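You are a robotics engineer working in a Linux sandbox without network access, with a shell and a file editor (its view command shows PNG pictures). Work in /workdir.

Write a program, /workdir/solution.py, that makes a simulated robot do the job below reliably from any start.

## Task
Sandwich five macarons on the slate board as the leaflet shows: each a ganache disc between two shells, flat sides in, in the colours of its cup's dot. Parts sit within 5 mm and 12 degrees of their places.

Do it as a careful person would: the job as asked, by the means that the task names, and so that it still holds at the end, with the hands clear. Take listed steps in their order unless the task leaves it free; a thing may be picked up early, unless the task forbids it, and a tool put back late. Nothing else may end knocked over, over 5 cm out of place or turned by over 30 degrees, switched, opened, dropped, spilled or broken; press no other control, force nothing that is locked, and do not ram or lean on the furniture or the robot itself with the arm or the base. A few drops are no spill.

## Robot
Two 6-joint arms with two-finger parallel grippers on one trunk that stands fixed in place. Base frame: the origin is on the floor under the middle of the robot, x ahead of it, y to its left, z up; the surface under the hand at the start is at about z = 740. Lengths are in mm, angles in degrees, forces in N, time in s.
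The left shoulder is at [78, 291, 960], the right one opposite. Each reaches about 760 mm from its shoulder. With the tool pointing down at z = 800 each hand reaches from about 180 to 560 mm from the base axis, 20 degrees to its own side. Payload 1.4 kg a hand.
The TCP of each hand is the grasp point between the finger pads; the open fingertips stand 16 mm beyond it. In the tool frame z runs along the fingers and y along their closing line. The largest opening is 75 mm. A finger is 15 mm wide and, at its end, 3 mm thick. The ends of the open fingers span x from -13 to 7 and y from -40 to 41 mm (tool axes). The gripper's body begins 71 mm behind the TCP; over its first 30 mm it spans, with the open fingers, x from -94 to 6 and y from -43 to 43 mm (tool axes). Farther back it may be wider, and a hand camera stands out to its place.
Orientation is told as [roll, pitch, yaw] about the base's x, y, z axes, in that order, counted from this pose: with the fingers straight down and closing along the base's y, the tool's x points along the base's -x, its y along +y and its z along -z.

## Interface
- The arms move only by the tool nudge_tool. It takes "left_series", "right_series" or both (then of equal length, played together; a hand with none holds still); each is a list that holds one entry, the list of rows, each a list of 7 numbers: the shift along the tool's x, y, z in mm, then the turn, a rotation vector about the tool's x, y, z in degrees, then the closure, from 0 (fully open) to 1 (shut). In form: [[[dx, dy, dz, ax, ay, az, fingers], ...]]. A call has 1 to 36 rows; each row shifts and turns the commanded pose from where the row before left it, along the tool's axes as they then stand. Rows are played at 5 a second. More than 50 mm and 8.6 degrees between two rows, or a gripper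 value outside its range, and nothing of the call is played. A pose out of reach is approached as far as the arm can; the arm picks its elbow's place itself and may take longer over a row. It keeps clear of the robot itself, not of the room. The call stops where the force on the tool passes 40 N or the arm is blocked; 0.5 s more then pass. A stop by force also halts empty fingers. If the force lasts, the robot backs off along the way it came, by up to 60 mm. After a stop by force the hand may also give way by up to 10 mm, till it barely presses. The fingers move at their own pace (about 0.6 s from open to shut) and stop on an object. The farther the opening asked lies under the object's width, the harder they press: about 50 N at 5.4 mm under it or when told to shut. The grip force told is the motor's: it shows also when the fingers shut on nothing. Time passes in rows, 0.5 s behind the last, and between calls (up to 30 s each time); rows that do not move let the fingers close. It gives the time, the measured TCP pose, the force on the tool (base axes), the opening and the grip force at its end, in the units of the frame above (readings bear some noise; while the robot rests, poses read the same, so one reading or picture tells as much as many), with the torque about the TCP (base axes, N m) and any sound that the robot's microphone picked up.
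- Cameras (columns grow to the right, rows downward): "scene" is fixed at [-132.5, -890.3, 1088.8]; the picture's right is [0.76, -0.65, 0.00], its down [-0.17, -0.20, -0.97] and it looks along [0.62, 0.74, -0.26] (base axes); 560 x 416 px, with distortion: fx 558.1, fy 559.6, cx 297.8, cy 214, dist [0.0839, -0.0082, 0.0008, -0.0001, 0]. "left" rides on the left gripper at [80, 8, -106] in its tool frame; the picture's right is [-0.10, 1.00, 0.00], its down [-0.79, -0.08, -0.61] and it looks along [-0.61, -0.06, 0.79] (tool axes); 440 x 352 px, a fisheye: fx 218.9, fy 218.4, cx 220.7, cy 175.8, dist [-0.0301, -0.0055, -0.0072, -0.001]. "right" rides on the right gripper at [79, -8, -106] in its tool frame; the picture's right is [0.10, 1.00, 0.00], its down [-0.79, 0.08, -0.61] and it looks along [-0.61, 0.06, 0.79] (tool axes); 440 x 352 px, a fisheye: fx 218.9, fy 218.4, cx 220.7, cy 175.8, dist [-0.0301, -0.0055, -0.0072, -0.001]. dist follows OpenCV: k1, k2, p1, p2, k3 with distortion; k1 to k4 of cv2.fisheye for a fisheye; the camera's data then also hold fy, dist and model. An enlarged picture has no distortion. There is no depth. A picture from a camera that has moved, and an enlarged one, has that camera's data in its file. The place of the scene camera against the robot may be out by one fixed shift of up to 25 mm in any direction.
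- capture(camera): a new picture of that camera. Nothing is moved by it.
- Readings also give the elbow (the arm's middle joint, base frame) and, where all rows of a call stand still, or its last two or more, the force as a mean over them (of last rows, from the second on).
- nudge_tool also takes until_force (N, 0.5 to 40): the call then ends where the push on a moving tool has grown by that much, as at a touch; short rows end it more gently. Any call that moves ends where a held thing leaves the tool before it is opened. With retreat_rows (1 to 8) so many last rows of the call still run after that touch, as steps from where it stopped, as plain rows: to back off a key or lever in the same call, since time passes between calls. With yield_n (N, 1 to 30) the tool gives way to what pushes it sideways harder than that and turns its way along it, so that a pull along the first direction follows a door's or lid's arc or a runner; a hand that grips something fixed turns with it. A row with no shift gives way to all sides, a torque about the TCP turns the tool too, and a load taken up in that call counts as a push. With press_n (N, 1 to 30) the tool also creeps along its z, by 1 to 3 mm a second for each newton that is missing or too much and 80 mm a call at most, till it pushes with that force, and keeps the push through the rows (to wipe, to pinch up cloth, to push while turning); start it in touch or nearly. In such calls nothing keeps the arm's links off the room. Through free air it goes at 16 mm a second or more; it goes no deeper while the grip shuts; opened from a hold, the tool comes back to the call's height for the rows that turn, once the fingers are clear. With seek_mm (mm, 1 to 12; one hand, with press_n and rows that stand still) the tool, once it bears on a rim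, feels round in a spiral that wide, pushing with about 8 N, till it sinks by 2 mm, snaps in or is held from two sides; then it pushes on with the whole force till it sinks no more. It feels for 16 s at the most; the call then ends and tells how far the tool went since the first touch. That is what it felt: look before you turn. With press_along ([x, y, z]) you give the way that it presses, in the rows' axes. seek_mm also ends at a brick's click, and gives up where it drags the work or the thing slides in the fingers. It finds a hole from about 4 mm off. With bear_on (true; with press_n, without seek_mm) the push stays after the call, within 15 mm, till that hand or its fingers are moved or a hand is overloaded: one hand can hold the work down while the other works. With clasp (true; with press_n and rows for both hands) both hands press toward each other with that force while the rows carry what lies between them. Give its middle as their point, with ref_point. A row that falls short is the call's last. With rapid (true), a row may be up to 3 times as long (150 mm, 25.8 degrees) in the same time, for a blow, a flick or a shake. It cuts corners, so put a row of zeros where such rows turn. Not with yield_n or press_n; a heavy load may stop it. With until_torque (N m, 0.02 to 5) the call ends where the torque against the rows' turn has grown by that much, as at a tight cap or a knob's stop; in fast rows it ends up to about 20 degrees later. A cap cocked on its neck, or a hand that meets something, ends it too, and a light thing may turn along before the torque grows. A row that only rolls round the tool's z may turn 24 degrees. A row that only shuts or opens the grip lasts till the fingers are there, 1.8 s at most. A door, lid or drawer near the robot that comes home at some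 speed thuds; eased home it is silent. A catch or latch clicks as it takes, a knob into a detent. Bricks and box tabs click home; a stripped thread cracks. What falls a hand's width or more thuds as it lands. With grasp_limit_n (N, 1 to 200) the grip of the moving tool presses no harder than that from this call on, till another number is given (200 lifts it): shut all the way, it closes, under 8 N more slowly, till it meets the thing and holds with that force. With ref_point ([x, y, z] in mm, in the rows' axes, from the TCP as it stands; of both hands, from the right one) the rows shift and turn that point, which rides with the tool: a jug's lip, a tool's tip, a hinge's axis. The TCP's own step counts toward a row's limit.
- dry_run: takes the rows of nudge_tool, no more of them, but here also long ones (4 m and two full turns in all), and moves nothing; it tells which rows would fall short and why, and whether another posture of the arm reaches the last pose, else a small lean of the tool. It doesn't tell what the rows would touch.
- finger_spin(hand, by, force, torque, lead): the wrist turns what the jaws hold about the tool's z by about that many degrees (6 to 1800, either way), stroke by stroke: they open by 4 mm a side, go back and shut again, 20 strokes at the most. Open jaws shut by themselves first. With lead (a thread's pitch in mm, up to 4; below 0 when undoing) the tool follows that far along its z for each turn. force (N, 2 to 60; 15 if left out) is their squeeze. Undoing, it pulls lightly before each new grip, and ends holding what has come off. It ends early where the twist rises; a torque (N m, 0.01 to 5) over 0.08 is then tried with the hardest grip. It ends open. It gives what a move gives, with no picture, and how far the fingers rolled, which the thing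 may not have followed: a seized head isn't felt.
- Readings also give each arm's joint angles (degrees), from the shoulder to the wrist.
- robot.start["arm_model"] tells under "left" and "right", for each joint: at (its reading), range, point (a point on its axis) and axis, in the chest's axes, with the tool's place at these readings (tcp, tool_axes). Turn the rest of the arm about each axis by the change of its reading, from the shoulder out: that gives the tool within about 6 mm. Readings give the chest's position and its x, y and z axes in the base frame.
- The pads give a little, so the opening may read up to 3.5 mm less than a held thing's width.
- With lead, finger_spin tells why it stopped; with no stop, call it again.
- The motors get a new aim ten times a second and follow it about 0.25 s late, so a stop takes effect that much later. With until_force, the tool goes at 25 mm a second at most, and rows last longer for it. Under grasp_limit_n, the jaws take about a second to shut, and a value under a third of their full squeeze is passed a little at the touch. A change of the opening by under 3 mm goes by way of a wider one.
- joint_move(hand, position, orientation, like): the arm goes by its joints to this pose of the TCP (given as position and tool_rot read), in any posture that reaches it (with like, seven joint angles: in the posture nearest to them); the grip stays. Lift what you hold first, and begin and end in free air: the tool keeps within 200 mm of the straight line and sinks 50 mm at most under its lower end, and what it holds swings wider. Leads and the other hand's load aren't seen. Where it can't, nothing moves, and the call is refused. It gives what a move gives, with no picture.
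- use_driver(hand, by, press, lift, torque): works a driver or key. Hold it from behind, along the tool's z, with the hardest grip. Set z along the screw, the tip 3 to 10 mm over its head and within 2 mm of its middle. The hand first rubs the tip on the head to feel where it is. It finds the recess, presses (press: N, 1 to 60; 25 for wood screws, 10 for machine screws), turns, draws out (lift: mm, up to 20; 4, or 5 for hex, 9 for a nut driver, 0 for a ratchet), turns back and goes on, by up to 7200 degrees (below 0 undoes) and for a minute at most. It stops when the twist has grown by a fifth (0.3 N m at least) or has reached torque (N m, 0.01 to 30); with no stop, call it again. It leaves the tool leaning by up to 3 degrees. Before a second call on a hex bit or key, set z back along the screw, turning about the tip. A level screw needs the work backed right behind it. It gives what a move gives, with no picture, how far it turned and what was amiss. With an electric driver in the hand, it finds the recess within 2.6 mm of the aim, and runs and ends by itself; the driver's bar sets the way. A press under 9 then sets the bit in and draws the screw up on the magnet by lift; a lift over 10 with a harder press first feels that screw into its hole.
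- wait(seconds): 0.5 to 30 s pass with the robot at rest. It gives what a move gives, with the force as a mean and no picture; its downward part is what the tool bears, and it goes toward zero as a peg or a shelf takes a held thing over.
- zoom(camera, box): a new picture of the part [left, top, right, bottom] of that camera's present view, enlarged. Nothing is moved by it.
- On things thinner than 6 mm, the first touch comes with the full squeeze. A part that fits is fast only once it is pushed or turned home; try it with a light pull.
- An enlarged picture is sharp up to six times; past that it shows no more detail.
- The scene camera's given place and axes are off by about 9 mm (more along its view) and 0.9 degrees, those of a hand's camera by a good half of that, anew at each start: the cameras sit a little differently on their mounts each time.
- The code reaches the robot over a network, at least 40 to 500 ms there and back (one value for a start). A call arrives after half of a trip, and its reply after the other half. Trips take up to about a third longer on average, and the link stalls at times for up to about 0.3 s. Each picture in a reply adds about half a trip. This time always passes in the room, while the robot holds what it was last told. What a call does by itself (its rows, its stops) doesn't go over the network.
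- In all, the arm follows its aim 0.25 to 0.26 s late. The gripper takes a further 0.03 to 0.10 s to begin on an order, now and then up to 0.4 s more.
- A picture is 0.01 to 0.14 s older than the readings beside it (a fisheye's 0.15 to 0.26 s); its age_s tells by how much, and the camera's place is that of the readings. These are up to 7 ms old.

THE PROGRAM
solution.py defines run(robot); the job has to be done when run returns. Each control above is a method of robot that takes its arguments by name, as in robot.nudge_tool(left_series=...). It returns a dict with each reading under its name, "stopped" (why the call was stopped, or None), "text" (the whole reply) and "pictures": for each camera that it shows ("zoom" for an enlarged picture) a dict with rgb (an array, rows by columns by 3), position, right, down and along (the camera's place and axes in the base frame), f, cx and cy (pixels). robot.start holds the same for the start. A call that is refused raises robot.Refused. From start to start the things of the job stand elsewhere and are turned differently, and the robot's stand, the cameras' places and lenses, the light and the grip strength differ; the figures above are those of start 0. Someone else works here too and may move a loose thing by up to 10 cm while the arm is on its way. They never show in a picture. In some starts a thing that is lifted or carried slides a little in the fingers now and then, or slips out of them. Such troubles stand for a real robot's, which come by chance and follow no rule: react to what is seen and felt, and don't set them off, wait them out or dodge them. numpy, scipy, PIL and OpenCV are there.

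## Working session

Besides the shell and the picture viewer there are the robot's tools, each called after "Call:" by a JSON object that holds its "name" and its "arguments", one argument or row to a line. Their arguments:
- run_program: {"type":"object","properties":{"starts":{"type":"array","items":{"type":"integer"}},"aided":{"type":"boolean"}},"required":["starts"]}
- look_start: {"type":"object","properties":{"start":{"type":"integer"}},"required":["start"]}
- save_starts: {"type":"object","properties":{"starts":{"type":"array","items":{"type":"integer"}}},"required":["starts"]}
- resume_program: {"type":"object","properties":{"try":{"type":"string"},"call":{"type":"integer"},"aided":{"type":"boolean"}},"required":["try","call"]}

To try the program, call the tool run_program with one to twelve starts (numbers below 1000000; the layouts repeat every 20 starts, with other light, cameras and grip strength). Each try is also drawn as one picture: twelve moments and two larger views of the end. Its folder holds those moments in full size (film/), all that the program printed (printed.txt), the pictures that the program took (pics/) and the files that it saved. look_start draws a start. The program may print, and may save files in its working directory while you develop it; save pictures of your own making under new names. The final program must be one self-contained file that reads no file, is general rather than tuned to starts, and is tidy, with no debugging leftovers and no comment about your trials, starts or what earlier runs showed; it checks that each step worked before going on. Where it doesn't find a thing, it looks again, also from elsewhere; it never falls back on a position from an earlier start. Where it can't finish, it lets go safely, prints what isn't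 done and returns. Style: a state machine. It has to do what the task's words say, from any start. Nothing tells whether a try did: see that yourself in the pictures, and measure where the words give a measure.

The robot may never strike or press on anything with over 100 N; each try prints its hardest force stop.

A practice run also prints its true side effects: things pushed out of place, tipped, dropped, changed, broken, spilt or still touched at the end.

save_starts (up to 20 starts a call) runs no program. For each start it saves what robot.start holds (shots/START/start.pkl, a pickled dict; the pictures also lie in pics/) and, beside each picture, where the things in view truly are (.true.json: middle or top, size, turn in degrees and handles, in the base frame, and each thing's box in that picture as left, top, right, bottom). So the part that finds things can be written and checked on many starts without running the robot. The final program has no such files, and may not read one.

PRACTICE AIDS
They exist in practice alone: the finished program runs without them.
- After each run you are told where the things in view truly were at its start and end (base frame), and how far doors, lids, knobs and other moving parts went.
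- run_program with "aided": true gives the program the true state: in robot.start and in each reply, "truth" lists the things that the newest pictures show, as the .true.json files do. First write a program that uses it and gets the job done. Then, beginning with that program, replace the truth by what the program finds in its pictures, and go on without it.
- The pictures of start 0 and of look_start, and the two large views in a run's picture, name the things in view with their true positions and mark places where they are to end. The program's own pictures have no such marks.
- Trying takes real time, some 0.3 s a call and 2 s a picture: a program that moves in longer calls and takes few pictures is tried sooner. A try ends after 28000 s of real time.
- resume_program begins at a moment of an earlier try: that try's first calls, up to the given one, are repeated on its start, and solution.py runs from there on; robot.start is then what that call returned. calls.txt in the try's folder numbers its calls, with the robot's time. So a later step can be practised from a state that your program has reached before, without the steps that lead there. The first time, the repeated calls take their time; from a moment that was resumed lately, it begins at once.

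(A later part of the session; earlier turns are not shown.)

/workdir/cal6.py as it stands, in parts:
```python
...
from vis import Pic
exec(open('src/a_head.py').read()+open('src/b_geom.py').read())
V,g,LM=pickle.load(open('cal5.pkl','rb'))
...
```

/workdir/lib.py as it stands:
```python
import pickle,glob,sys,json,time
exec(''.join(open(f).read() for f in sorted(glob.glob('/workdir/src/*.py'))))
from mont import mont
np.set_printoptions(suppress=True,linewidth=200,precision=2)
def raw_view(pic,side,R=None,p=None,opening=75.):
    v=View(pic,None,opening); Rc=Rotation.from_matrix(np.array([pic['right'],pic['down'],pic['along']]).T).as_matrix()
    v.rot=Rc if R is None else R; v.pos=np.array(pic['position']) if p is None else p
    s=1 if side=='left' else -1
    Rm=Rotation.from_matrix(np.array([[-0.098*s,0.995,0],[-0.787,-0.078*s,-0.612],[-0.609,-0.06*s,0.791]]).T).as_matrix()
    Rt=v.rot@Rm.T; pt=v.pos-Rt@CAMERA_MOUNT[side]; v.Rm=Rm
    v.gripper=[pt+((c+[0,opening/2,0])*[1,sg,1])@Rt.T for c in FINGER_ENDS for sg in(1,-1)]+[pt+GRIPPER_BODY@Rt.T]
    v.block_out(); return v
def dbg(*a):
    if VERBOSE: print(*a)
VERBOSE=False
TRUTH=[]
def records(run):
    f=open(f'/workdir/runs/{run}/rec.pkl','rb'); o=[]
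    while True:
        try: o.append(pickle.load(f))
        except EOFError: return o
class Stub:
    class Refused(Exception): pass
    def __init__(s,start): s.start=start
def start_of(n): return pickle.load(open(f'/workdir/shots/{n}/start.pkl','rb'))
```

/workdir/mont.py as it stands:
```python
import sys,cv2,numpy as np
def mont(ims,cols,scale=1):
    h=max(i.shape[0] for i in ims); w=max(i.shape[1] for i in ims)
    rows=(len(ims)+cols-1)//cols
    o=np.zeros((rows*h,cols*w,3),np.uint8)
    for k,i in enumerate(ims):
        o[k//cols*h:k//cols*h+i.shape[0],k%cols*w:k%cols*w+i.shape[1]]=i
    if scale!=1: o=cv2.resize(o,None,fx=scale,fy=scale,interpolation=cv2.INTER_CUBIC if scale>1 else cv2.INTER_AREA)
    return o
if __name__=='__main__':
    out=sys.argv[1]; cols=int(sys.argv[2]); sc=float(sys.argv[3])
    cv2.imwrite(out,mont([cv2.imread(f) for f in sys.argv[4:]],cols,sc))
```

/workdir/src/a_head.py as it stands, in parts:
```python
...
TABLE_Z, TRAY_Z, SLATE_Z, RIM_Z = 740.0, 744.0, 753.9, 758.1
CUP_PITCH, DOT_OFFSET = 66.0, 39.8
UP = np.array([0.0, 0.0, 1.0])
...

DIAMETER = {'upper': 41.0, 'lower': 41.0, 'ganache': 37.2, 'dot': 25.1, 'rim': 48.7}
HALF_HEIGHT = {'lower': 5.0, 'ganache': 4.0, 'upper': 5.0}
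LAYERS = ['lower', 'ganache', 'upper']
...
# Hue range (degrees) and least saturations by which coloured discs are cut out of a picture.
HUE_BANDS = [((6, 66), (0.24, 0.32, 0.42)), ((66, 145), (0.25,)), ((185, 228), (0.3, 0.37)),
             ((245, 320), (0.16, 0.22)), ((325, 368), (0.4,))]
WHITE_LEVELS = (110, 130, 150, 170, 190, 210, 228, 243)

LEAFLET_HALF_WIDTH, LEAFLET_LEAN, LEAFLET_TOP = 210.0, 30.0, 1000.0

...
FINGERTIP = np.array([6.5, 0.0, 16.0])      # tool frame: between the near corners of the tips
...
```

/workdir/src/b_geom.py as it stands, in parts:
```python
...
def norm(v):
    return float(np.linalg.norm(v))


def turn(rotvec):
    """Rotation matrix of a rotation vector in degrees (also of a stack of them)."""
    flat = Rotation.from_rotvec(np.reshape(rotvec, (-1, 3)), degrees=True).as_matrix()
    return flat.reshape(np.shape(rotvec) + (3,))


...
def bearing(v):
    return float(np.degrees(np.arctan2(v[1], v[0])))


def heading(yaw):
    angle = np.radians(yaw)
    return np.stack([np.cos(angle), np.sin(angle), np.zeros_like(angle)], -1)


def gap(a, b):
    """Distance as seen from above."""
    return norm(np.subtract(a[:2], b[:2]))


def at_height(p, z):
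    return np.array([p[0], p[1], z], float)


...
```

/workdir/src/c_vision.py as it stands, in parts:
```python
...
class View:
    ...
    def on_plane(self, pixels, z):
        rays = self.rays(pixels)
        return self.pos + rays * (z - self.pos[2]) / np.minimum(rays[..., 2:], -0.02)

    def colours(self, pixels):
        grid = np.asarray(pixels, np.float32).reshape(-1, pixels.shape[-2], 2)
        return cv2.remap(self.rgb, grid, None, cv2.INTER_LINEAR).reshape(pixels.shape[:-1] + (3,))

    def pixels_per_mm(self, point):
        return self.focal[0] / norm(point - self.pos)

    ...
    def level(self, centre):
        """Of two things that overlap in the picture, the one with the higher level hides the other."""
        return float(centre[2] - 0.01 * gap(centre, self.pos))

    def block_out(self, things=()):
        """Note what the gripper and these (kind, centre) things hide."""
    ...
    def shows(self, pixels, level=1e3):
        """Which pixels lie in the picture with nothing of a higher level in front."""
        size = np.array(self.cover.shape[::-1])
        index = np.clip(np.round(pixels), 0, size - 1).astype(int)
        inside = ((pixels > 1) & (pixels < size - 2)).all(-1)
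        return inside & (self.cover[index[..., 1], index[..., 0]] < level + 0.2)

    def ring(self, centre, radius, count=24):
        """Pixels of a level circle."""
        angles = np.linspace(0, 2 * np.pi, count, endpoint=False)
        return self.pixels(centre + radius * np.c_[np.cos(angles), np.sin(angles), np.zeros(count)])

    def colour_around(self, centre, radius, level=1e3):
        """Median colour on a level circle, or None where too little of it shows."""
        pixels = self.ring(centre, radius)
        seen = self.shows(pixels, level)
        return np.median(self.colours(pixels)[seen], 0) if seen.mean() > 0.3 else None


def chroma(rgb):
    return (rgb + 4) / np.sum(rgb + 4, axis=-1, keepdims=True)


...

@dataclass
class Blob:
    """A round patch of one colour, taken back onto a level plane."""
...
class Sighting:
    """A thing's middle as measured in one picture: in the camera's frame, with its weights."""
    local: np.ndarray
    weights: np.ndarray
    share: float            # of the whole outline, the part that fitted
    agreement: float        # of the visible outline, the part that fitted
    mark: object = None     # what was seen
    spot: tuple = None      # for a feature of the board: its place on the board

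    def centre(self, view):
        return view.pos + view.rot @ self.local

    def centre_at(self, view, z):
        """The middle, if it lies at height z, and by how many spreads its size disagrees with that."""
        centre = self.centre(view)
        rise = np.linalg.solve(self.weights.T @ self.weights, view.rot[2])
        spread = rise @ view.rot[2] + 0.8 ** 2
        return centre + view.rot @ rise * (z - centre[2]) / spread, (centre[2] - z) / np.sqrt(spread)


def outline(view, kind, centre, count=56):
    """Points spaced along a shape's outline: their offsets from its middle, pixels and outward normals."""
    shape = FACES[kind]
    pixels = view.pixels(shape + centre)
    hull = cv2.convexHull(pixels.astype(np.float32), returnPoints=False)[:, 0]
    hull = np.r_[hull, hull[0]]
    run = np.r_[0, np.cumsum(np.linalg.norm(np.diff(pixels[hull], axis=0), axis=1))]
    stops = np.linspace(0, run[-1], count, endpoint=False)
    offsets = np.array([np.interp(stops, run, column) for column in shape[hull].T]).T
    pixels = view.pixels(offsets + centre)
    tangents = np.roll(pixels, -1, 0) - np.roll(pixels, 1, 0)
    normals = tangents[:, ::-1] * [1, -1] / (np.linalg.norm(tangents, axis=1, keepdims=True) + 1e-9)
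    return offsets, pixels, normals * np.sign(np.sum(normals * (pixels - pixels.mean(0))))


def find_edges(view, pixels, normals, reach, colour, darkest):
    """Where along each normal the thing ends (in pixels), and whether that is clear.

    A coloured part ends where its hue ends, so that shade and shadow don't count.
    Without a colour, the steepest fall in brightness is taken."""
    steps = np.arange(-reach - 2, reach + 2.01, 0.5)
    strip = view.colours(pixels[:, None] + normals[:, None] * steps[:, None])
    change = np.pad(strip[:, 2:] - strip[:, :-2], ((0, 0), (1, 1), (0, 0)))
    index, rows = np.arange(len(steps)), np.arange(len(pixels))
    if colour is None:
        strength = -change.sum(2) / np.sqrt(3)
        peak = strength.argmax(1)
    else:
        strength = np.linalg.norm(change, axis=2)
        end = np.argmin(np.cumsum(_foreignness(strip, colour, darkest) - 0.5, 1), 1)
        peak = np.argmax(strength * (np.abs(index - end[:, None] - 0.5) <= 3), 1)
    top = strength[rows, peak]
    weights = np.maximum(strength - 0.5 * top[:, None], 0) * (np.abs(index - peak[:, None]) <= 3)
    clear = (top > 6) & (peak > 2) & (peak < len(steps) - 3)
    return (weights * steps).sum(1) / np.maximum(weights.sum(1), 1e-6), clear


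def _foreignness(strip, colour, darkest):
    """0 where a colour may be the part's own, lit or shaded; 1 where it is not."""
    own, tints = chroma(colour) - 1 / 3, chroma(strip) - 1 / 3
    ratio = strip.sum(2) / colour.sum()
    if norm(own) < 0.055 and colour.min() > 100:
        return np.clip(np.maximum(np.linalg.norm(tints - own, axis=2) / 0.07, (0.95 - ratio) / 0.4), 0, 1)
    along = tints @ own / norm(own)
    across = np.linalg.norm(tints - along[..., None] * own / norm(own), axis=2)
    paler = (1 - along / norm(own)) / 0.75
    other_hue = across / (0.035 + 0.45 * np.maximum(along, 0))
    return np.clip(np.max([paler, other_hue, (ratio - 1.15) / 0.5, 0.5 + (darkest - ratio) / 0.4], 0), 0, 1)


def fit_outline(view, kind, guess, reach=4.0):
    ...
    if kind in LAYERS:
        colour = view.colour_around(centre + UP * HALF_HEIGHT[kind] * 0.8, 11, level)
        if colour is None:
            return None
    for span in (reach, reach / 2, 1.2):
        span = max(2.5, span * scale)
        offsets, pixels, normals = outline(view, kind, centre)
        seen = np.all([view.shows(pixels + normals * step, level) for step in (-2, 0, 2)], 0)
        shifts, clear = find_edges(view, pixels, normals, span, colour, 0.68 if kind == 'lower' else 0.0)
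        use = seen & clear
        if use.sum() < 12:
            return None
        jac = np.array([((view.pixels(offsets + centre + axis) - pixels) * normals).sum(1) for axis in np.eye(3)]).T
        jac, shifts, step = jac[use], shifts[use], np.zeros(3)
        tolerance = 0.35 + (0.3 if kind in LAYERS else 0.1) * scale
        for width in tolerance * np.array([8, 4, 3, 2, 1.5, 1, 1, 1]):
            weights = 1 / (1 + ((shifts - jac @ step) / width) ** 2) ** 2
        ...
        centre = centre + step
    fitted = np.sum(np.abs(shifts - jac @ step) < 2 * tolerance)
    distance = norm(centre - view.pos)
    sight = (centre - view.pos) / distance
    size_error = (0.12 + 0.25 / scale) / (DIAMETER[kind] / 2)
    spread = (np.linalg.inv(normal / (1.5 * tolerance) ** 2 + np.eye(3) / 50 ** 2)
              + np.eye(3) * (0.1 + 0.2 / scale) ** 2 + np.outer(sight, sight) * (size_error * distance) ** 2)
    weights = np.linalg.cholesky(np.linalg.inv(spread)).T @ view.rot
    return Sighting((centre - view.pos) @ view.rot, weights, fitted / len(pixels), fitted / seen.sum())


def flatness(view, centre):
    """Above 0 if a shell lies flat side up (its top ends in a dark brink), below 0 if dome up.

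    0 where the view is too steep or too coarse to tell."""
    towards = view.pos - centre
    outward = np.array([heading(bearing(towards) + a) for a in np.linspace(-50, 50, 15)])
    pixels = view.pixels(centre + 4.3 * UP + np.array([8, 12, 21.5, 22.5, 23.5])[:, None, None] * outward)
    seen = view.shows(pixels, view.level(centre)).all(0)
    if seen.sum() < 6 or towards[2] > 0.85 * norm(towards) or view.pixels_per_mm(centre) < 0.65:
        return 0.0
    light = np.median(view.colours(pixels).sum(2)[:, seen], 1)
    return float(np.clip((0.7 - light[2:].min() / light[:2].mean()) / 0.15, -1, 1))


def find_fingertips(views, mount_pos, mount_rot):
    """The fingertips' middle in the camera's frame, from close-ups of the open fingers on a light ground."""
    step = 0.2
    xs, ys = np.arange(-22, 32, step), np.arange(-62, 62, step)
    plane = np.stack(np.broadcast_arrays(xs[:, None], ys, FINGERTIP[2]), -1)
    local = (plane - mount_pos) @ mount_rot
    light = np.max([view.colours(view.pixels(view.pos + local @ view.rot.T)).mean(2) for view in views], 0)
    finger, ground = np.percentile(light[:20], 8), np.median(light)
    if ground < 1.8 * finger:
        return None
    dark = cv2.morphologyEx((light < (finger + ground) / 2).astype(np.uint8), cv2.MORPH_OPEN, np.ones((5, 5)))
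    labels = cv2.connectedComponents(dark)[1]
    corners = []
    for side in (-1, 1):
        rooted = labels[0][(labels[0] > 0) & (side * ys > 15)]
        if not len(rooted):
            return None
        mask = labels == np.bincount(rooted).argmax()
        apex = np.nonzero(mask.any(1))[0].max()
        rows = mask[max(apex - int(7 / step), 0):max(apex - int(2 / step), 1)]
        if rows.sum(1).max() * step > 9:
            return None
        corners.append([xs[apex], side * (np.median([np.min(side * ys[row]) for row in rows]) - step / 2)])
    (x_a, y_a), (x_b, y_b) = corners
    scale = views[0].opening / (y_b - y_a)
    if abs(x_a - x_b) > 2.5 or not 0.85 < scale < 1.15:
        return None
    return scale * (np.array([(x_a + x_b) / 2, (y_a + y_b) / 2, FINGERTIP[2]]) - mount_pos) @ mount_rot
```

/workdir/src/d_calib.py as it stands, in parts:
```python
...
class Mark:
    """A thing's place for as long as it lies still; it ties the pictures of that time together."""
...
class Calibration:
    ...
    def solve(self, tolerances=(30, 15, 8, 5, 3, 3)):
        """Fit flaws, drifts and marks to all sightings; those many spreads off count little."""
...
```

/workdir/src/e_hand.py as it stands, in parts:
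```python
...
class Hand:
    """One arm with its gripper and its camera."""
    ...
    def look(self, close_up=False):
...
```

View /workdir/v/a.png

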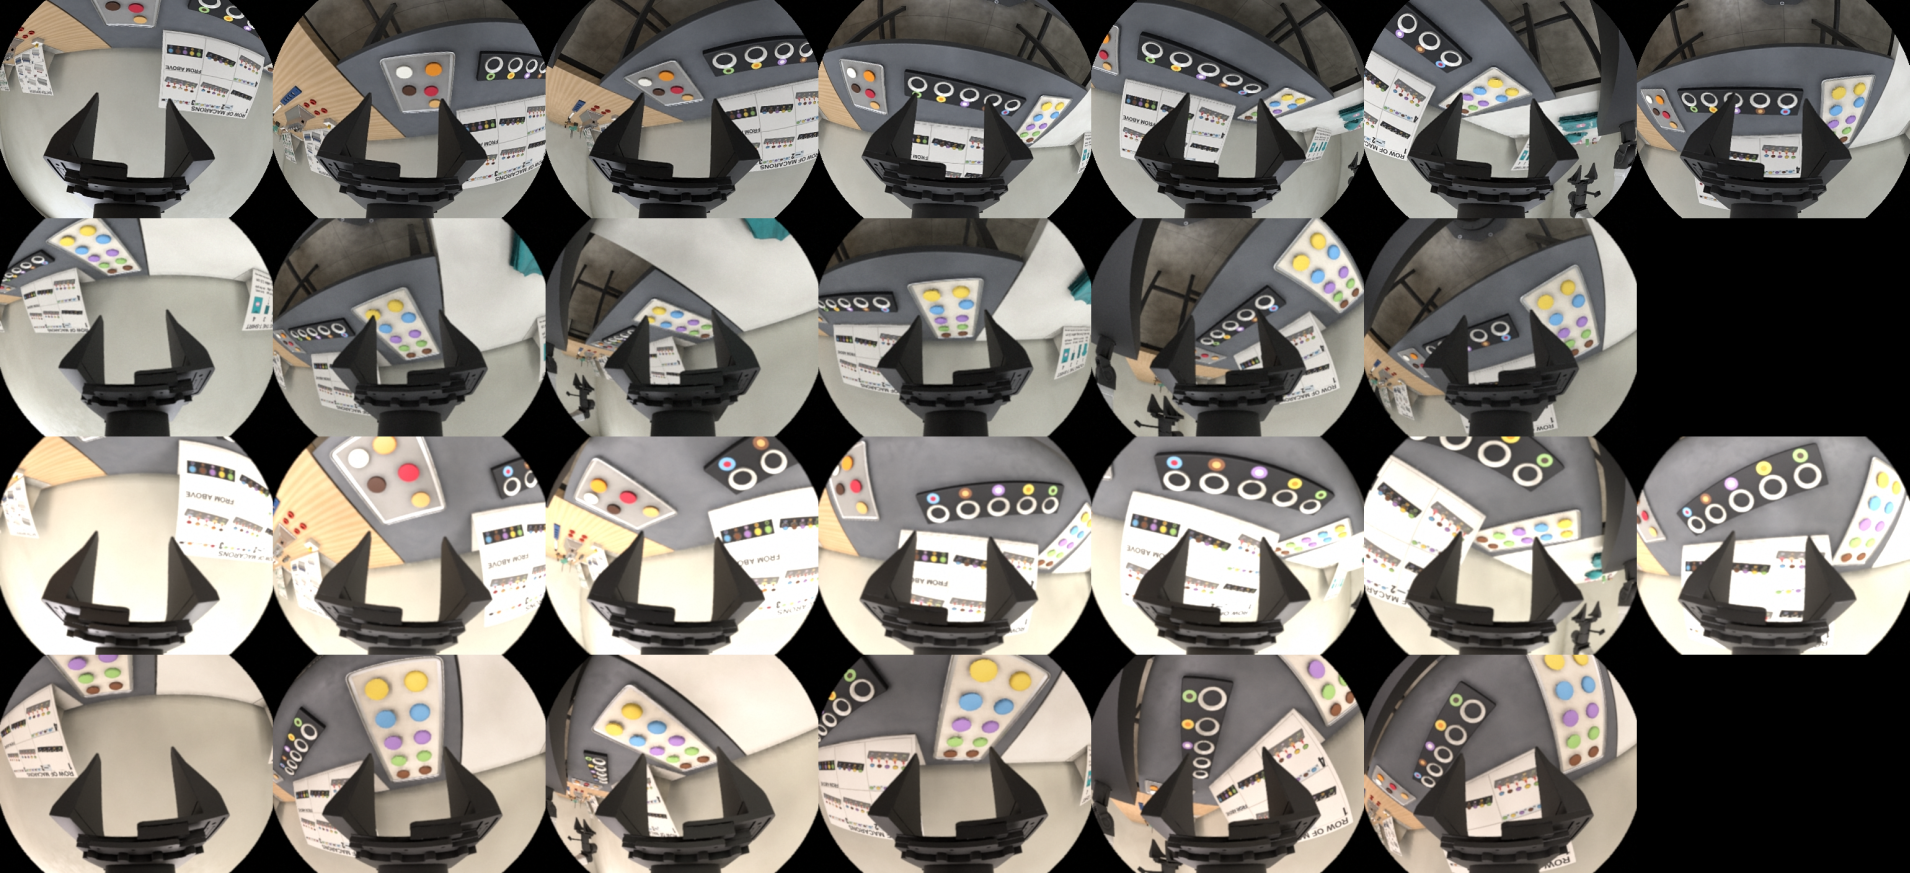

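```bash
cd /workdir && python3 - <<'EOF'
s=open('src/a_head.py').read()
a=s.index('HUE_BANDS ='); b=s.index('WHITE_LEVELS')
s=s[:a]+'''HUE_BANDS = [((6, 66), (0.24, 0.32, 0.42)), ((66, 145), (0.15, 0.25)), ((172, 228), (0.14, 0.22, 0.3, 0.37)),
             ((245, 320), (0.09, 0.16, 0.22)), ((325, 368), (0.4,))]
'''+s[b:]
s=s.replace("LEAFLET_HALF_WIDTH, LEAFLET_LEAN, LEAFLET_TOP = 210.0, 30.0, 1000.0","LEAFLET_HALF_WIDTH, LEAFLET_LENGTH, LEAFLET_LEAN = 210.0, 300.0, 30.0")
s=s.replace("DIAMETER = {","DIAMETER = {'disc': 39.5, ")
s=s.replace("HALF_HEIGHT =","USUAL_Z = {'disc': 749.0, 'dot': SLATE_Z, 'rim': RIM_Z}\nHALF_HEIGHT =")
open('src/a_head.py','w').write(s)

s=open('src/c_vision.py').read()
a=s.index('@dataclass\nclass Blob'); b=s.index('@dataclass\nclass Sighting')
s=s[:a]+'''def akin(rgb, other):
    """Whether two colours may be the same one under another exposure."""
    a, b = chroma(rgb) - 1 / 3, chroma(other) - 1 / 3
    return norm(a - b) < 0.03 + 0.65 * max(norm(a), norm(b))


@dataclass
class Blob:
    """A round patch: a disc of any kind, a cup's dot or a cup's rim."""
    sort: str
    centre: np.ndarray
    width: float
    colour: np.ndarray
    flaw: float


def find_blobs(view, slack=0.15):
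    """The round patches in a picture whose sizes are right within this share."""
    smooth = cv2.GaussianBlur(view.rgb, (0, 0), 0.7)
    hue, saturation, value = cv2.split(cv2.cvtColor(smooth / 255, cv2.COLOR_RGB2HSV))
    masks = [((hue - low) % 360 < high - low) & (saturation > least) & (value > 0.1)
             for (low, high), leasts in HUE_BANDS for least in leasts]
    masks += [(smooth.min(2) > level) & (saturation < 0.3) for level in WHITE_LEVELS]
    blobs = [_as_blob(view, contour, slack) for mask in masks
             for contour in cv2.findContours(mask.astype(np.uint8), cv2.RETR_LIST, cv2.CHAIN_APPROX_NONE)[0]]
    kept = []
    for blob in sorted(filter(None, blobs), key=lambda b: b.flaw):
        if all(gap(blob.centre, other.centre) > 0.5 * other.width for other in kept):
            kept.append(blob)
    return kept


def _as_blob(view, contour, slack):
    area = -cv2.contourArea(contour, True)      # holes run the other way round
    if area < 40 or area < 0.88 * cv2.contourArea(cv2.convexHull(contour)):
        return None
    pixels, z = contour[:, 0].astype(float), USUAL_Z['disc']
    points = view.on_plane(pixels, z)
    centre = points.mean(0)
    slope = gap(centre, view.pos) / (view.pos[2] - z)
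    if slope > 3 or view.shows(pixels, view.level(centre + 4 * UP)).mean() < 0.85:
        return None
    along = heading(bearing(centre - view.pos))
    frame = np.array([along, np.cross(UP, along)])
    local = (points - centre) @ frame.T
    length, width = np.ptp(local, axis=0) + 0.7 / view.pixels_per_mm(centre)
    fill = cv2.contourArea(local.astype(np.float32)) / (np.pi / 4 * np.prod(np.ptp(local, axis=0)) + 1e-6)
    if not (15 < width < 70 and 0.88 < fill < 1.12 and 1 - slack < length / width < 1 + slack + 0.22 * slope):
        return None
    centre = centre + (local.max(0) + local.min(0)) / 2 @ frame
    core, colour, ground = (view.colour_around(centre, share * width) for share in (0.08, 0.4, 0.62))
    sort = None if core is None or colour is None or ground is None else _sort_of(core, colour, ground, width)
    if sort is None or abs(np.log(width / DIAMETER[sort])) > slack + 0.04:
        return None
    centre = view.on_plane(view.pixels(centre), USUAL_Z[sort])
    return Blob(sort, centre, width, colour, abs(fill - 1) + abs(np.log(width / DIAMETER[sort])))


def _sort_of(core, colour, ground, width):
    white = colour.min() > 0.8 * colour.max()
    stands_out = ground.sum() < 0.88 * colour.sum()
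    if white and core.sum() < 0.55 * colour.sum() and width > 33:
        return 'rim'
    if norm(np.log((core + 20) / (colour + 20))) < 0.3 and width > 29:
        return 'disc' if stands_out or colour.min() < 0.9 * colour.max() else None
    return 'dot' if stands_out else None


'''+s[b:]
a=s.index("    share: float "); b=s.index("    def centre(self, view)")
s=s[:a]+'''    share: float = 1.0          # of the whole outline, the part that fitted
    agreement: float = 1.0      # of the visible outline, the part that fitted
    colour: np.ndarray = None
    mark: object = None         # what was seen,
    spot: np.ndarray = None     # and which point of it (x and y in its own frame, z as it is)

'''+s[b:]
s=s.replace('''def outline(view, kind''','''def rough_sighting(view, blob, mark):
    """A blob as a sighting of a mark; its size tells its distance."""
    ray = blob.centre - view.pos
    sight, distance = ray / norm(ray), norm(view.on_plane(view.pixels(blob.centre), USUAL_Z['disc']) - view.pos)
    along = np.outer(sight, sight)
    weights = (np.eye(3) - along) / (1 + 1 / view.pixels_per_mm(blob.centre)) + along / (0.05 * distance)
    return Sighting(sight * distance * DIAMETER[blob.sort] / blob.width @ view.rot, weights @ view.rot,
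                    mark=mark, spot=USUAL_Z[blob.sort] * UP)


def outline(view, kind''')
s=s.replace("fitted / len(pixels), fitted / seen.sum())","fitted / len(pixels), fitted / seen.sum(), colour)")
s=s.replace("def find_edges(view, pixels, normals, reach, colour, darkest):","def find_edges(view, pixels, normals, reach, colour, kind):")
s=s.replace("_foreignness(strip, colour, darkest) - 0.5","_foreignness(strip, colour, kind) - 0.5")
s=s.replace("def _foreignness(strip, colour, darkest):","def _foreignness(strip, colour, kind):")
s=s.replace("    if norm(own) < 0.055 and colour.min() > 100:","    if kind == 'ganache' and norm(own) < 0.055 and colour.min() > 100:")
s=s.replace("    along = tints @ own / norm(own)\n","    darkest = 0.68 if kind == 'lower' else 0.0\n    along = tints @ own / norm(own)\n")
s=s.replace("span, colour, 0.68 if kind == 'lower' else 0.0)","span, colour, kind)")
s=s.replace("own, tints = chroma(colour) - 1 / 3, chroma(strip) - 1 / 3","own, tints = chroma(colour) - 0.333, chroma(strip) - 0.333")
# fingertips: local threshold
s=s.replace('''    finger, ground = np.percentile(light[:20], 8), np.median(light)
    if ground < 1.8 * finger:
        return None
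''','''    finger, ground = np.percentile(light[:20], 8), np.median(light)
    if ground < 1.8 * finger:
        return None
''').replace("step > 9:","step > 14:")
s=s.replace('''    if seen.sum() < 6 or towards[2] > 0.85 * norm(towards) or view.pixels_per_mm(centre) < 0.65:
        return 0.0''','''    slant = gap(view.pos, centre) / norm(towards)
    if seen.sum() < 6 or slant < 0.53 or slant * view.pixels_per_mm(centre) < 0.6:
        return 0.0''')
open('src/c_vision.py','w').write(s)
EOF
cat > src/f_scene.py <<'EOF'


# --------------------------------------------------------------------- scene

@dataclass(eq=False)
class Cup:
    """A cup, the colours that its dot asks for, and the parts in it from the bottom up."""
    offset: float
    shell: str
    ganache: str
    stack: list = field(default_factory=list)

    def colour_of(self, kind):
        return self.ganache if kind == 'ganache' else self.shell


@dataclass(eq=False)
class Part:
    kind: str
    cup: Cup
    centre: np.ndarray = None
    mark: Mark = None

    @property
    def name(self):
        return self.cup.colour_of(self.kind)

    @property
    def placed(self):
        return self in self.cup.stack

    def __str__(self):
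        return f'{self.name} ' + ('ganache' if self.kind == 'ganache' else f'{self.kind} shell')

    def put_at(self, centre):
        self.centre, self.mark = centre, Mark(at_height(centre, 0))


def on_mark(mark, spot):
    return mark.centre + turn(mark.yaw * UP) @ spot


def board_spot(sort, offset):
    """A rim's or a dot's place in the board's frame, whose x axis runs through the cups."""
    return np.array([offset, -DOT_OFFSET if sort == 'dot' else 0.0, USUAL_Z[sort]])


def overlay(pairs, tolerance, allowed=lambda shift, yaw: 0.0):
    """The level motion that takes the most first points of these pairs onto their second points.

    Gives it as a mark, with the indexes of the pairs that it fits.  allowed rates the motions."""
    if len(pairs) < 2:
        return None, []
    a, b = (np.array([complex(*pair[k][:2]) for pair in pairs]) for k in (0, 1))
    i, j = np.triu_indices(len(pairs), 1)
    usable = (np.abs(a[i] - a[j]) > 30) & (np.abs(np.abs(a[i] - a[j]) - np.abs(b[i] - b[j])) < tolerance)
    i, j = i[usable], j[usable]
    spin = np.exp(1j * np.angle((b[i] - b[j]) / (a[i] - a[j])))
    moved = (a - (a[i] + a[j])[:, None] / 2) * spin[:, None] + (b[i] + b[j])[:, None] / 2
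    votes = np.maximum(1 - (np.abs(moved - b) / tolerance) ** 2, 0).sum(1)
    votes = votes + allowed(np.abs(moved - a).mean(1), np.degrees(np.angle(spin)))
    if not len(votes) or votes.max() < 1:
        return None, []
    fits = np.nonzero(np.abs(moved[votes.argmax()] - b) < tolerance)[0]
    a, b = a[fits], b[fits]
    spin = np.exp(1j * np.angle(np.sum((b - b.mean()) * np.conj(a - a.mean()))))
    shift = b.mean() - a.mean() * spin
    return Mark(np.array([shift.real, shift.imag, 0.0]), float(np.degrees(np.angle(spin)))), fits


def gather(views, slack):
    """Sort the blobs of these views into things: a mark for each, with its (view, blob) finds."""
    things = {}
    for view in views:
        blobs = find_blobs(view, slack)
        pairs = [(blob, mark) for blob in blobs for mark, ((_, first), *_) in things.items()
                 if blob.sort == first.sort and akin(blob.colour, first.colour)
                 and gap(blob.centre, mark.centre) < 300 * slack]
        motion, _ = overlay([(blob.centre, mark.centre) for blob, mark in pairs], 60 * slack,
                            lambda shift, yaw: -shift / 40 - np.abs(yaw) / 8)
        view.sightings = []
        for blob in blobs:
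            place = at_height(blob.centre if motion is None else on_mark(motion, blob.centre), 0)
            near = [mark for other, mark in pairs if other is blob and gap(place, mark.centre) < 70 * slack]
            mark = min(near, key=lambda m: gap(place, m.centre), default=Mark(place))
            things.setdefault(mark, []).append((view, blob))
            view.sightings.append(rough_sighting(view, blob, mark))
    return things


def sharpest_first(finds):
    return sorted(finds, key=lambda find: -find[0].pixels_per_mm(find[1].centre))


def find_leaflet(views):
    """The middle of the leaflet's lower edge and the way its back faces: a light sheet's width on the dark table."""
    step = 3.0
    xs, ys = np.arange(200, 800, step), np.arange(-700, 350, step)
    plane = np.stack(np.broadcast_arrays(xs, ys[:, None], TABLE_Z), -1)
    layers = []
    for view in views:
        pixels = view.pixels(plane)
        layers.append((np.log(view.colours(pixels).mean(2) + 10).astype(np.float32),
                       view.shows(pixels).astype(np.float32)))
    width = int(2 * LEAFLET_HALF_WIDTH / step)
    best, middle = (0.45, None), np.array([len(xs), len(ys)]) / 2
    for yaw in range(-36, 37, 2):
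        warp = cv2.getRotationMatrix2D(middle, yaw, 1)
        rise, seen = 0, 0.05
        for layer in layers:
            light, shown = (cv2.warpAffine(image, warp, (len(xs), len(ys))) for image in layer)
            both = np.roll(shown, -3, 1) * np.roll(shown, 3, 1) > 0.99
            change = cv2.blur(np.roll(light, -2, 1) - np.roll(light, 2, 1), (3, 1))
            rise, seen = rise + np.clip(change / 0.6, 0, 1) * both, seen + both
        edge = (rise / seen).astype(np.float32)
        ends = cv2.blur(edge, (1, 12))
        score = cv2.blur(edge, (1, width)) - 0.4 * sum(np.roll(ends, way * (width // 2 + 8), 0) for way in (1, -1))
        row, column = np.unravel_index(score.argmax(), score.shape)
        if score[row, column] > best[0]:
            x, y = cv2.invertAffineTransform(warp) @ [column, row, 1] * step + [xs[0], ys[0]]
            best = score[row, column], Mark(np.array([x, y, 0.0]), float(yaw))
    dbg('leaflet', best)  #dbg
    return best[1]
EOF
cat > t11.py <<'EOF'
from lib import *
VERBOSE=True
def load(run):
    R=records(run); rob=Stub(R[0][2]); H={s:Hand(rob,s) for s in('right','left')}; V={s:[] for s in H}; Z={s:[] for s in H}; T={}
    for n,kw,r in R[1:]:
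        if n in('capture','zoom'):
            s=kw['camera']; rob.zoom=rob.capture=lambda **k:r
            (Z if n=='zoom' else V)[s].append(H[s].look(n=='zoom'))
            for t in r.get('truth',[]): T[t['name'],t['tilt']>90]=t
    return H,V,Z,T
if __name__=='__main__':
  ims=[]
  for run in sys.argv[1:]:
    H,V,Z,T=load(run); t0=time.time(); print(run)
    for s,h in H.items():
        h.model.survey=V[s]; h.model.fingertips=None
        f=find_fingertips(Z[s],h.model.mount_pos,h.model.mount_rot); print(s,f, None if f is None else h.model.mount_rot@f+h.model.mount_pos-FINGERTIP)
        if f is not None: h.model.fingertips=f[None]
    for slack in(.3,.2,.15):
        things=gather(V['right']+V['left'],slack)
        for h in H.values():
            h.model.solve()
            for v in h.model.survey: v.block_out()
        print(slack,{k:[len(f) for f in things.values() if f[0][1].sort==k] for k in('disc','dot','rim')},round(time.time()-t0,1))
    for h in H.values(): print(h.model.flaws)
    P=[(m.centre,np.array(t['centre'],float)) for m,f in things.items() if f[0][1].sort=='disc' for t in T.values() if gap(m.centre,t['centre'])<70 and t['size'][0]<50]
    mo,fits=overlay(P,8); print(mo,len(fits),np.array([gap(on_mark(mo,P[i][0]),P[i][1]) for i in fits]))
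    L=find_leaflet(V['right']); find_leaflet(V['right'][3:6]); print('true frame',on_mark(mo,L.centre),L.yaw+mo.yaw,round(time.time()-t0,1))
    for v in V['right'][1:6]+V['left'][1:3]:
        im=v.rgb[...,::-1].astype(np.uint8).copy()
        for b in find_blobs(v): cv2.polylines(im,[v.ring(b.centre,b.width/2).astype(np.int32)],True,dict(disc=(0,0,255),dot=(255,0,255),rim=(0,255,0))[b.sort])
        cv2.polylines(im,[v.pixels([on_mark(L,[0,y,740]) for y in np.linspace(-210,210,20)]).astype(np.int32)],False,(255,0,0))
        ims.append(im)
  cv2.imwrite('v/a.png',mont(ims,7,.62))
EOF
python3 t11.py 008_start{0,3,6,8,13,15}
```

```text
008_start0
right [ -2.87 -17.18 142.78] [-0.69 -3.56  1.15]
left [ -0.68 -16.73 152.11] [-6.49 -0.74  8.19]
0.3 {'disc': [5, 3, 5, 4, 4, 1, 8, 9, 8, 9, 9, 9, 9, 8, 9, 4, 1, 1], 'dot': [6, 7, 5, 5, 8, 1], 'rim': [5, 5, 5, 4, 4]} 2.4
0.2 {'disc': [5, 5, 4, 5, 5, 1, 8, 9, 9, 9, 9, 8, 9, 9, 9, 6], 'dot': [6, 5, 7, 1, 7, 8], 'rim': [5, 5, 5, 4, 4]} 4.6
0.15 {'disc': [5, 5, 4, 5, 5, 1, 8, 9, 9, 9, 9, 8, 9, 9, 9, 6], 'dot': [6, 4, 7, 1, 7, 8], 'rim': [5, 5, 5, 4, 4]} 6.8
[ 0.23 -0.41  0.63 -0.78 -0.11  1.07  0.06  0.09  0.66 -0.22 -0.09  1.45 -0.76 -1.07  0.07  0.01 -0.09  0.56  3.57 -1.27]
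[  0.09  -0.52   1.58  -0.19   2.49  -0.56   0.07   0.08   0.45   0.97 -13.54   0.2    0.04  -0.95   0.18   0.14   0.21   6.13   0.25  -8.42]
Mark(centre=array([ 6.54, 14.83,  0.  ]), yaw=-1.4646763111763266, anchor=None) 15 [2.42 0.74 2.94 3.1  3.01 1.27 0.54 1.89 1.26 3.11 3.78 1.51 3.97 2.95 1.06]
true frame [ 505.15 -199.86    0.  ] 0.5353236888236734 7.6
008_start3
right [ -3.11 -14.38 141.13] [-2.   -3.47 -1.93]
left [ -4.08 -17.05 153.12] [-6.62 -4.23  9.11]
0.3 {'disc': [5, 3, 5, 3, 3, 9, 9, 6, 7, 8, 8, 3, 1, 1, 1, 1, 1, 5, 5, 4, 4, 1, 1], 'dot': [3, 4, 6, 3, 2, 2, 2], 'rim': [5, 4, 3, 2, 2, 1, 1]} 3.4
0.2 {'disc': [5, 5, 3, 5, 4, 1, 8, 6, 10, 7, 9, 9, 8, 9, 5, 4, 1, 1, 1], 'dot': [6, 5, 2, 3, 3], 'rim': [4, 6, 7, 2]} 5.7
0.15 {'disc': [5, 5, 3, 5, 4, 1, 8, 8, 10, 6, 9, 7, 9, 9, 4, 4, 1, 1, 1], 'dot': [6, 5, 2, 1], 'rim': [4, 6, 7, 2]} 7.9
[ 0.13 -1.44  0.42 -3.18  0.02  0.4   0.08  0.08  0.51 -0.11  0.01  1.75 -1.25 -0.14  0.07 -0.25 -0.27  1.93  4.15  1.83]
[ -1.15   0.44   1.83  -0.64  -0.87   1.67   0.08   0.08   0.5   11.58 -13.39   1.52  -0.57  -1.3    0.11  -0.09  -0.14   6.34   4.47  -9.24]
Mark(centre=array([-2.8 , 19.25,  0.  ]), yaw=-1.4139791498858088, anchor=None) 15 [1.78 3.54 2.49 5.63 1.86 3.15 6.39 0.82 1.38 4.1  0.91 1.63 2.14 3.54 4.38]
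true frame [196.72  26.95   0.  ] 0.5860208501141912 9.2
008_start6
right [  6.28 -14.53 136.96] [ 1.54  5.51 -5.15]
left [  0.28 -16.52 136.55] [ 2.73  1.24 -4.24]
0.3 {'disc': [2, 1, 2, 1, 1, 3, 3, 2, 2, 6, 9, 9, 7, 8, 2, 7, 8, 2, 1, 1, 1, 1, 1, 5, 5, 5, 1, 1, 1, 1], 'dot': [7, 7, 8, 8, 8], 'rim': [6, 5, 6, 7, 5, 1]} 3.5
0.2 {'disc': [3, 5, 5, 4, 3, 8, 9, 8, 9, 9, 8, 8, 5, 5, 6, 1], 'dot': [6, 6, 8, 7, 8], 'rim': [6, 5, 7, 6, 6]} 7.0
0.15 {'disc': [3, 5, 4, 4, 3, 8, 9, 8, 9, 9, 8, 8, 5, 5, 6, 1], 'dot': [8, 7, 8, 2, 2], 'rim': [6, 5, 6, 7, 6]} 10.4
[-0.04 -0.45  1.05  1.59 -3.51  1.37  0.05  0.08  0.58 -0.03 -0.06  0.69 -0.29 -0.89  0.8  -0.33 -0.11 -3.04 -4.54  4.1 ]
[ -0.67  -0.74   1.08  -1.87  -1.67  -0.8    0.07   0.06   0.37 -16.48  11.35   6.7    0.33  -0.07  -0.34  -0.03  -0.11  -2.02  -1.05   4.66]
Mark(centre=array([15.13, -7.38,  0.  ]), yaw=-0.5306944943423312, anchor=None) 15 [0.45 1.43 1.36 1.86 4.44 0.99 2.05 1.54 1.37 2.59 1.79 1.42 3.76 0.98 1.41]
true frame [ 450.16 -222.42    0.  ] -0.5306944943423312 11.6
008_start8
right [ -1.82 -11.83 134.42] [ 0.23 -2.32 -8.78]
left [ -2.67 -14.1  135.18] [ 1.97 -1.65 -6.78]
0.3 {'disc': [1, 3, 4, 3, 1, 1, 1, 3, 8, 7, 7, 7, 4, 4, 1, 2, 4, 4, 4, 5, 4, 5, 1, 2, 1, 1, 1], 'dot': [6, 6, 5, 6, 7], 'rim': [6, 4, 6, 8, 7]} 3.1
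0.2 {'disc': [4, 5, 2, 3, 1, 1, 3, 8, 9, 7, 7, 7, 8, 9, 4, 4, 6], 'dot': [6, 6, 5, 6, 8], 'rim': [6, 5, 8, 7, 6]} 5.6
0.15 {'disc': [4, 2, 5, 2, 1, 1, 3, 8, 8, 7, 7, 7, 8, 4, 4, 6, 3, 5], 'dot': [6, 6, 5, 6, 8], 'rim': [6, 5, 8, 7, 6]} 8.1
[ 0.15 -2.64  1.23 -2.79  0.71  1.43  0.06  0.09  0.66 -0.14 -0.05 -0.99 -1.17 -1.38  0.61 -0.27 -0.08 -1.32  3.07  7.98]
[-0.44 -0.02  0.09  0.88  0.78 -0.03  0.05  0.08  0.49 11.46 -0.14 -0.36  0.13 -0.93  0.37  0.38  0.19 -2.58  0.63  6.29]
Mark(centre=array([-13.93,   4.32,   0.  ]), yaw=-0.8977541376831953, anchor=None) 10 [2.19 0.72 1.58 1.72 2.41 3.72 2.49 2.42 0.16 3.63]
true frame [185.16  31.81   0.  ] 1.1022458623168045 8.9
008_start13
right [ -1.03 -16.19 138.93] [ 1.23 -1.72 -2.39]
left [  4.11 -20.78 139.39] [4.34 5.18 0.82]
0.3 {'disc': [5, 4, 5, 3, 4, 1, 1, 2, 1, 1, 2, 4, 7, 4, 3, 2, 2, 4, 6, 2, 3, 2, 1, 1, 1, 1, 2, 1, 1, 1], 'dot': [6, 1, 4, 7, 8, 8, 1], 'rim': [5, 6, 3, 8, 8, 1]} 2.4
0.2 {'disc': [6, 4, 4, 6, 6, 5, 6, 9, 7, 9, 4, 4, 4, 2, 2, 1, 1], 'dot': [1, 1, 5, 5, 6, 8, 8], 'rim': [5, 6, 4, 8, 8]} 4.5
0.15 {'disc': [6, 4, 5, 6, 6, 5, 8, 6, 7, 9, 4, 4, 2, 4, 2], 'dot': [1, 1, 5, 5, 6, 8, 8], 'rim': [5, 6, 4, 8, 8]} 6.7
[ 0.02  0.2   0.64 -0.72  2.07 -1.49  0.07  0.08  0.55 -0.02 -0.02  3.77 -0.46 -0.93  0.24 -0.08 -0.09 -1.68  1.97  2.08]
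[  1.24  -0.25   1.46   0.48   2.36  -4.44   0.07   0.09   0.54  13.2  -19.05  -1.38  -0.29  -0.99  -0.15   0.22   0.43  -3.94  -5.82  -0.6 ]
Mark(centre=array([ 2.93, 13.74,  0.  ]), yaw=0.07105090265419864, anchor=None) 15 [3.02 2.95 2.14 4.31 5.12 3.57 1.36 6.85 1.55 0.54 1.64 1.69 2.32 2.95 5.41]
true frame [449.36 -84.53   0.  ] 2.0710509026541986 7.5
008_start15
right [ -0.57 -10.75 143.99] [-6.43 -0.71 -1.93]
left [ -5.49 -10.47 136.95] [-1.72 -5.04 -7.64]
0.3 {'disc': [1, 3, 2, 4, 4, 2, 8, 5, 7, 7, 9, 1, 1, 1, 1, 2, 2, 2, 4, 2, 1, 1, 2, 1], 'dot': [5, 5, 6, 6, 1, 5, 2, 2, 1, 1], 'rim': [5, 5, 4, 4, 4, 2, 1]} 2.4
0.2 {'disc': [5, 5, 6, 2, 4, 10, 9, 4, 9, 7, 6, 9, 4, 4, 3], 'dot': [6, 6, 6, 8, 8], 'rim': [5, 5, 5, 4, 7]} 4.8
0.15 {'disc': [5, 6, 5, 2, 4, 4, 9, 9, 9, 7, 6, 9, 4, 4, 3, 1], 'dot': [6, 6, 6, 8, 6], 'rim': [5, 4, 5, 5, 7]} 7.0
[ 0.04 -0.47  1.8   0.92 -0.88  1.87  0.07  0.08  0.53  0.03 -0.01 -1.28 -0.31 -1.42  0.18 -0.08 -0.1   6.09  0.98  1.66]
[ 0.05 -0.03  1.07  1.59  1.78  2.11  0.06  0.07  0.51 -5.53 -6.77 -1.38  0.4  -1.35  0.58  0.44  0.09  0.71  3.86  6.82]
Mark(centre=array([19.06,  7.84,  0.  ]), yaw=-0.9043738580121984, anchor=None) 16 [1.73 5.56 2.36 3.44 0.96 1.05 1.35 1.57 1.24 1.54 3.15 2.32 1.19 3.02 5.37 3.62]
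true frame [218.21  32.31   0.  ] 1.0956261419878017 7.9
```

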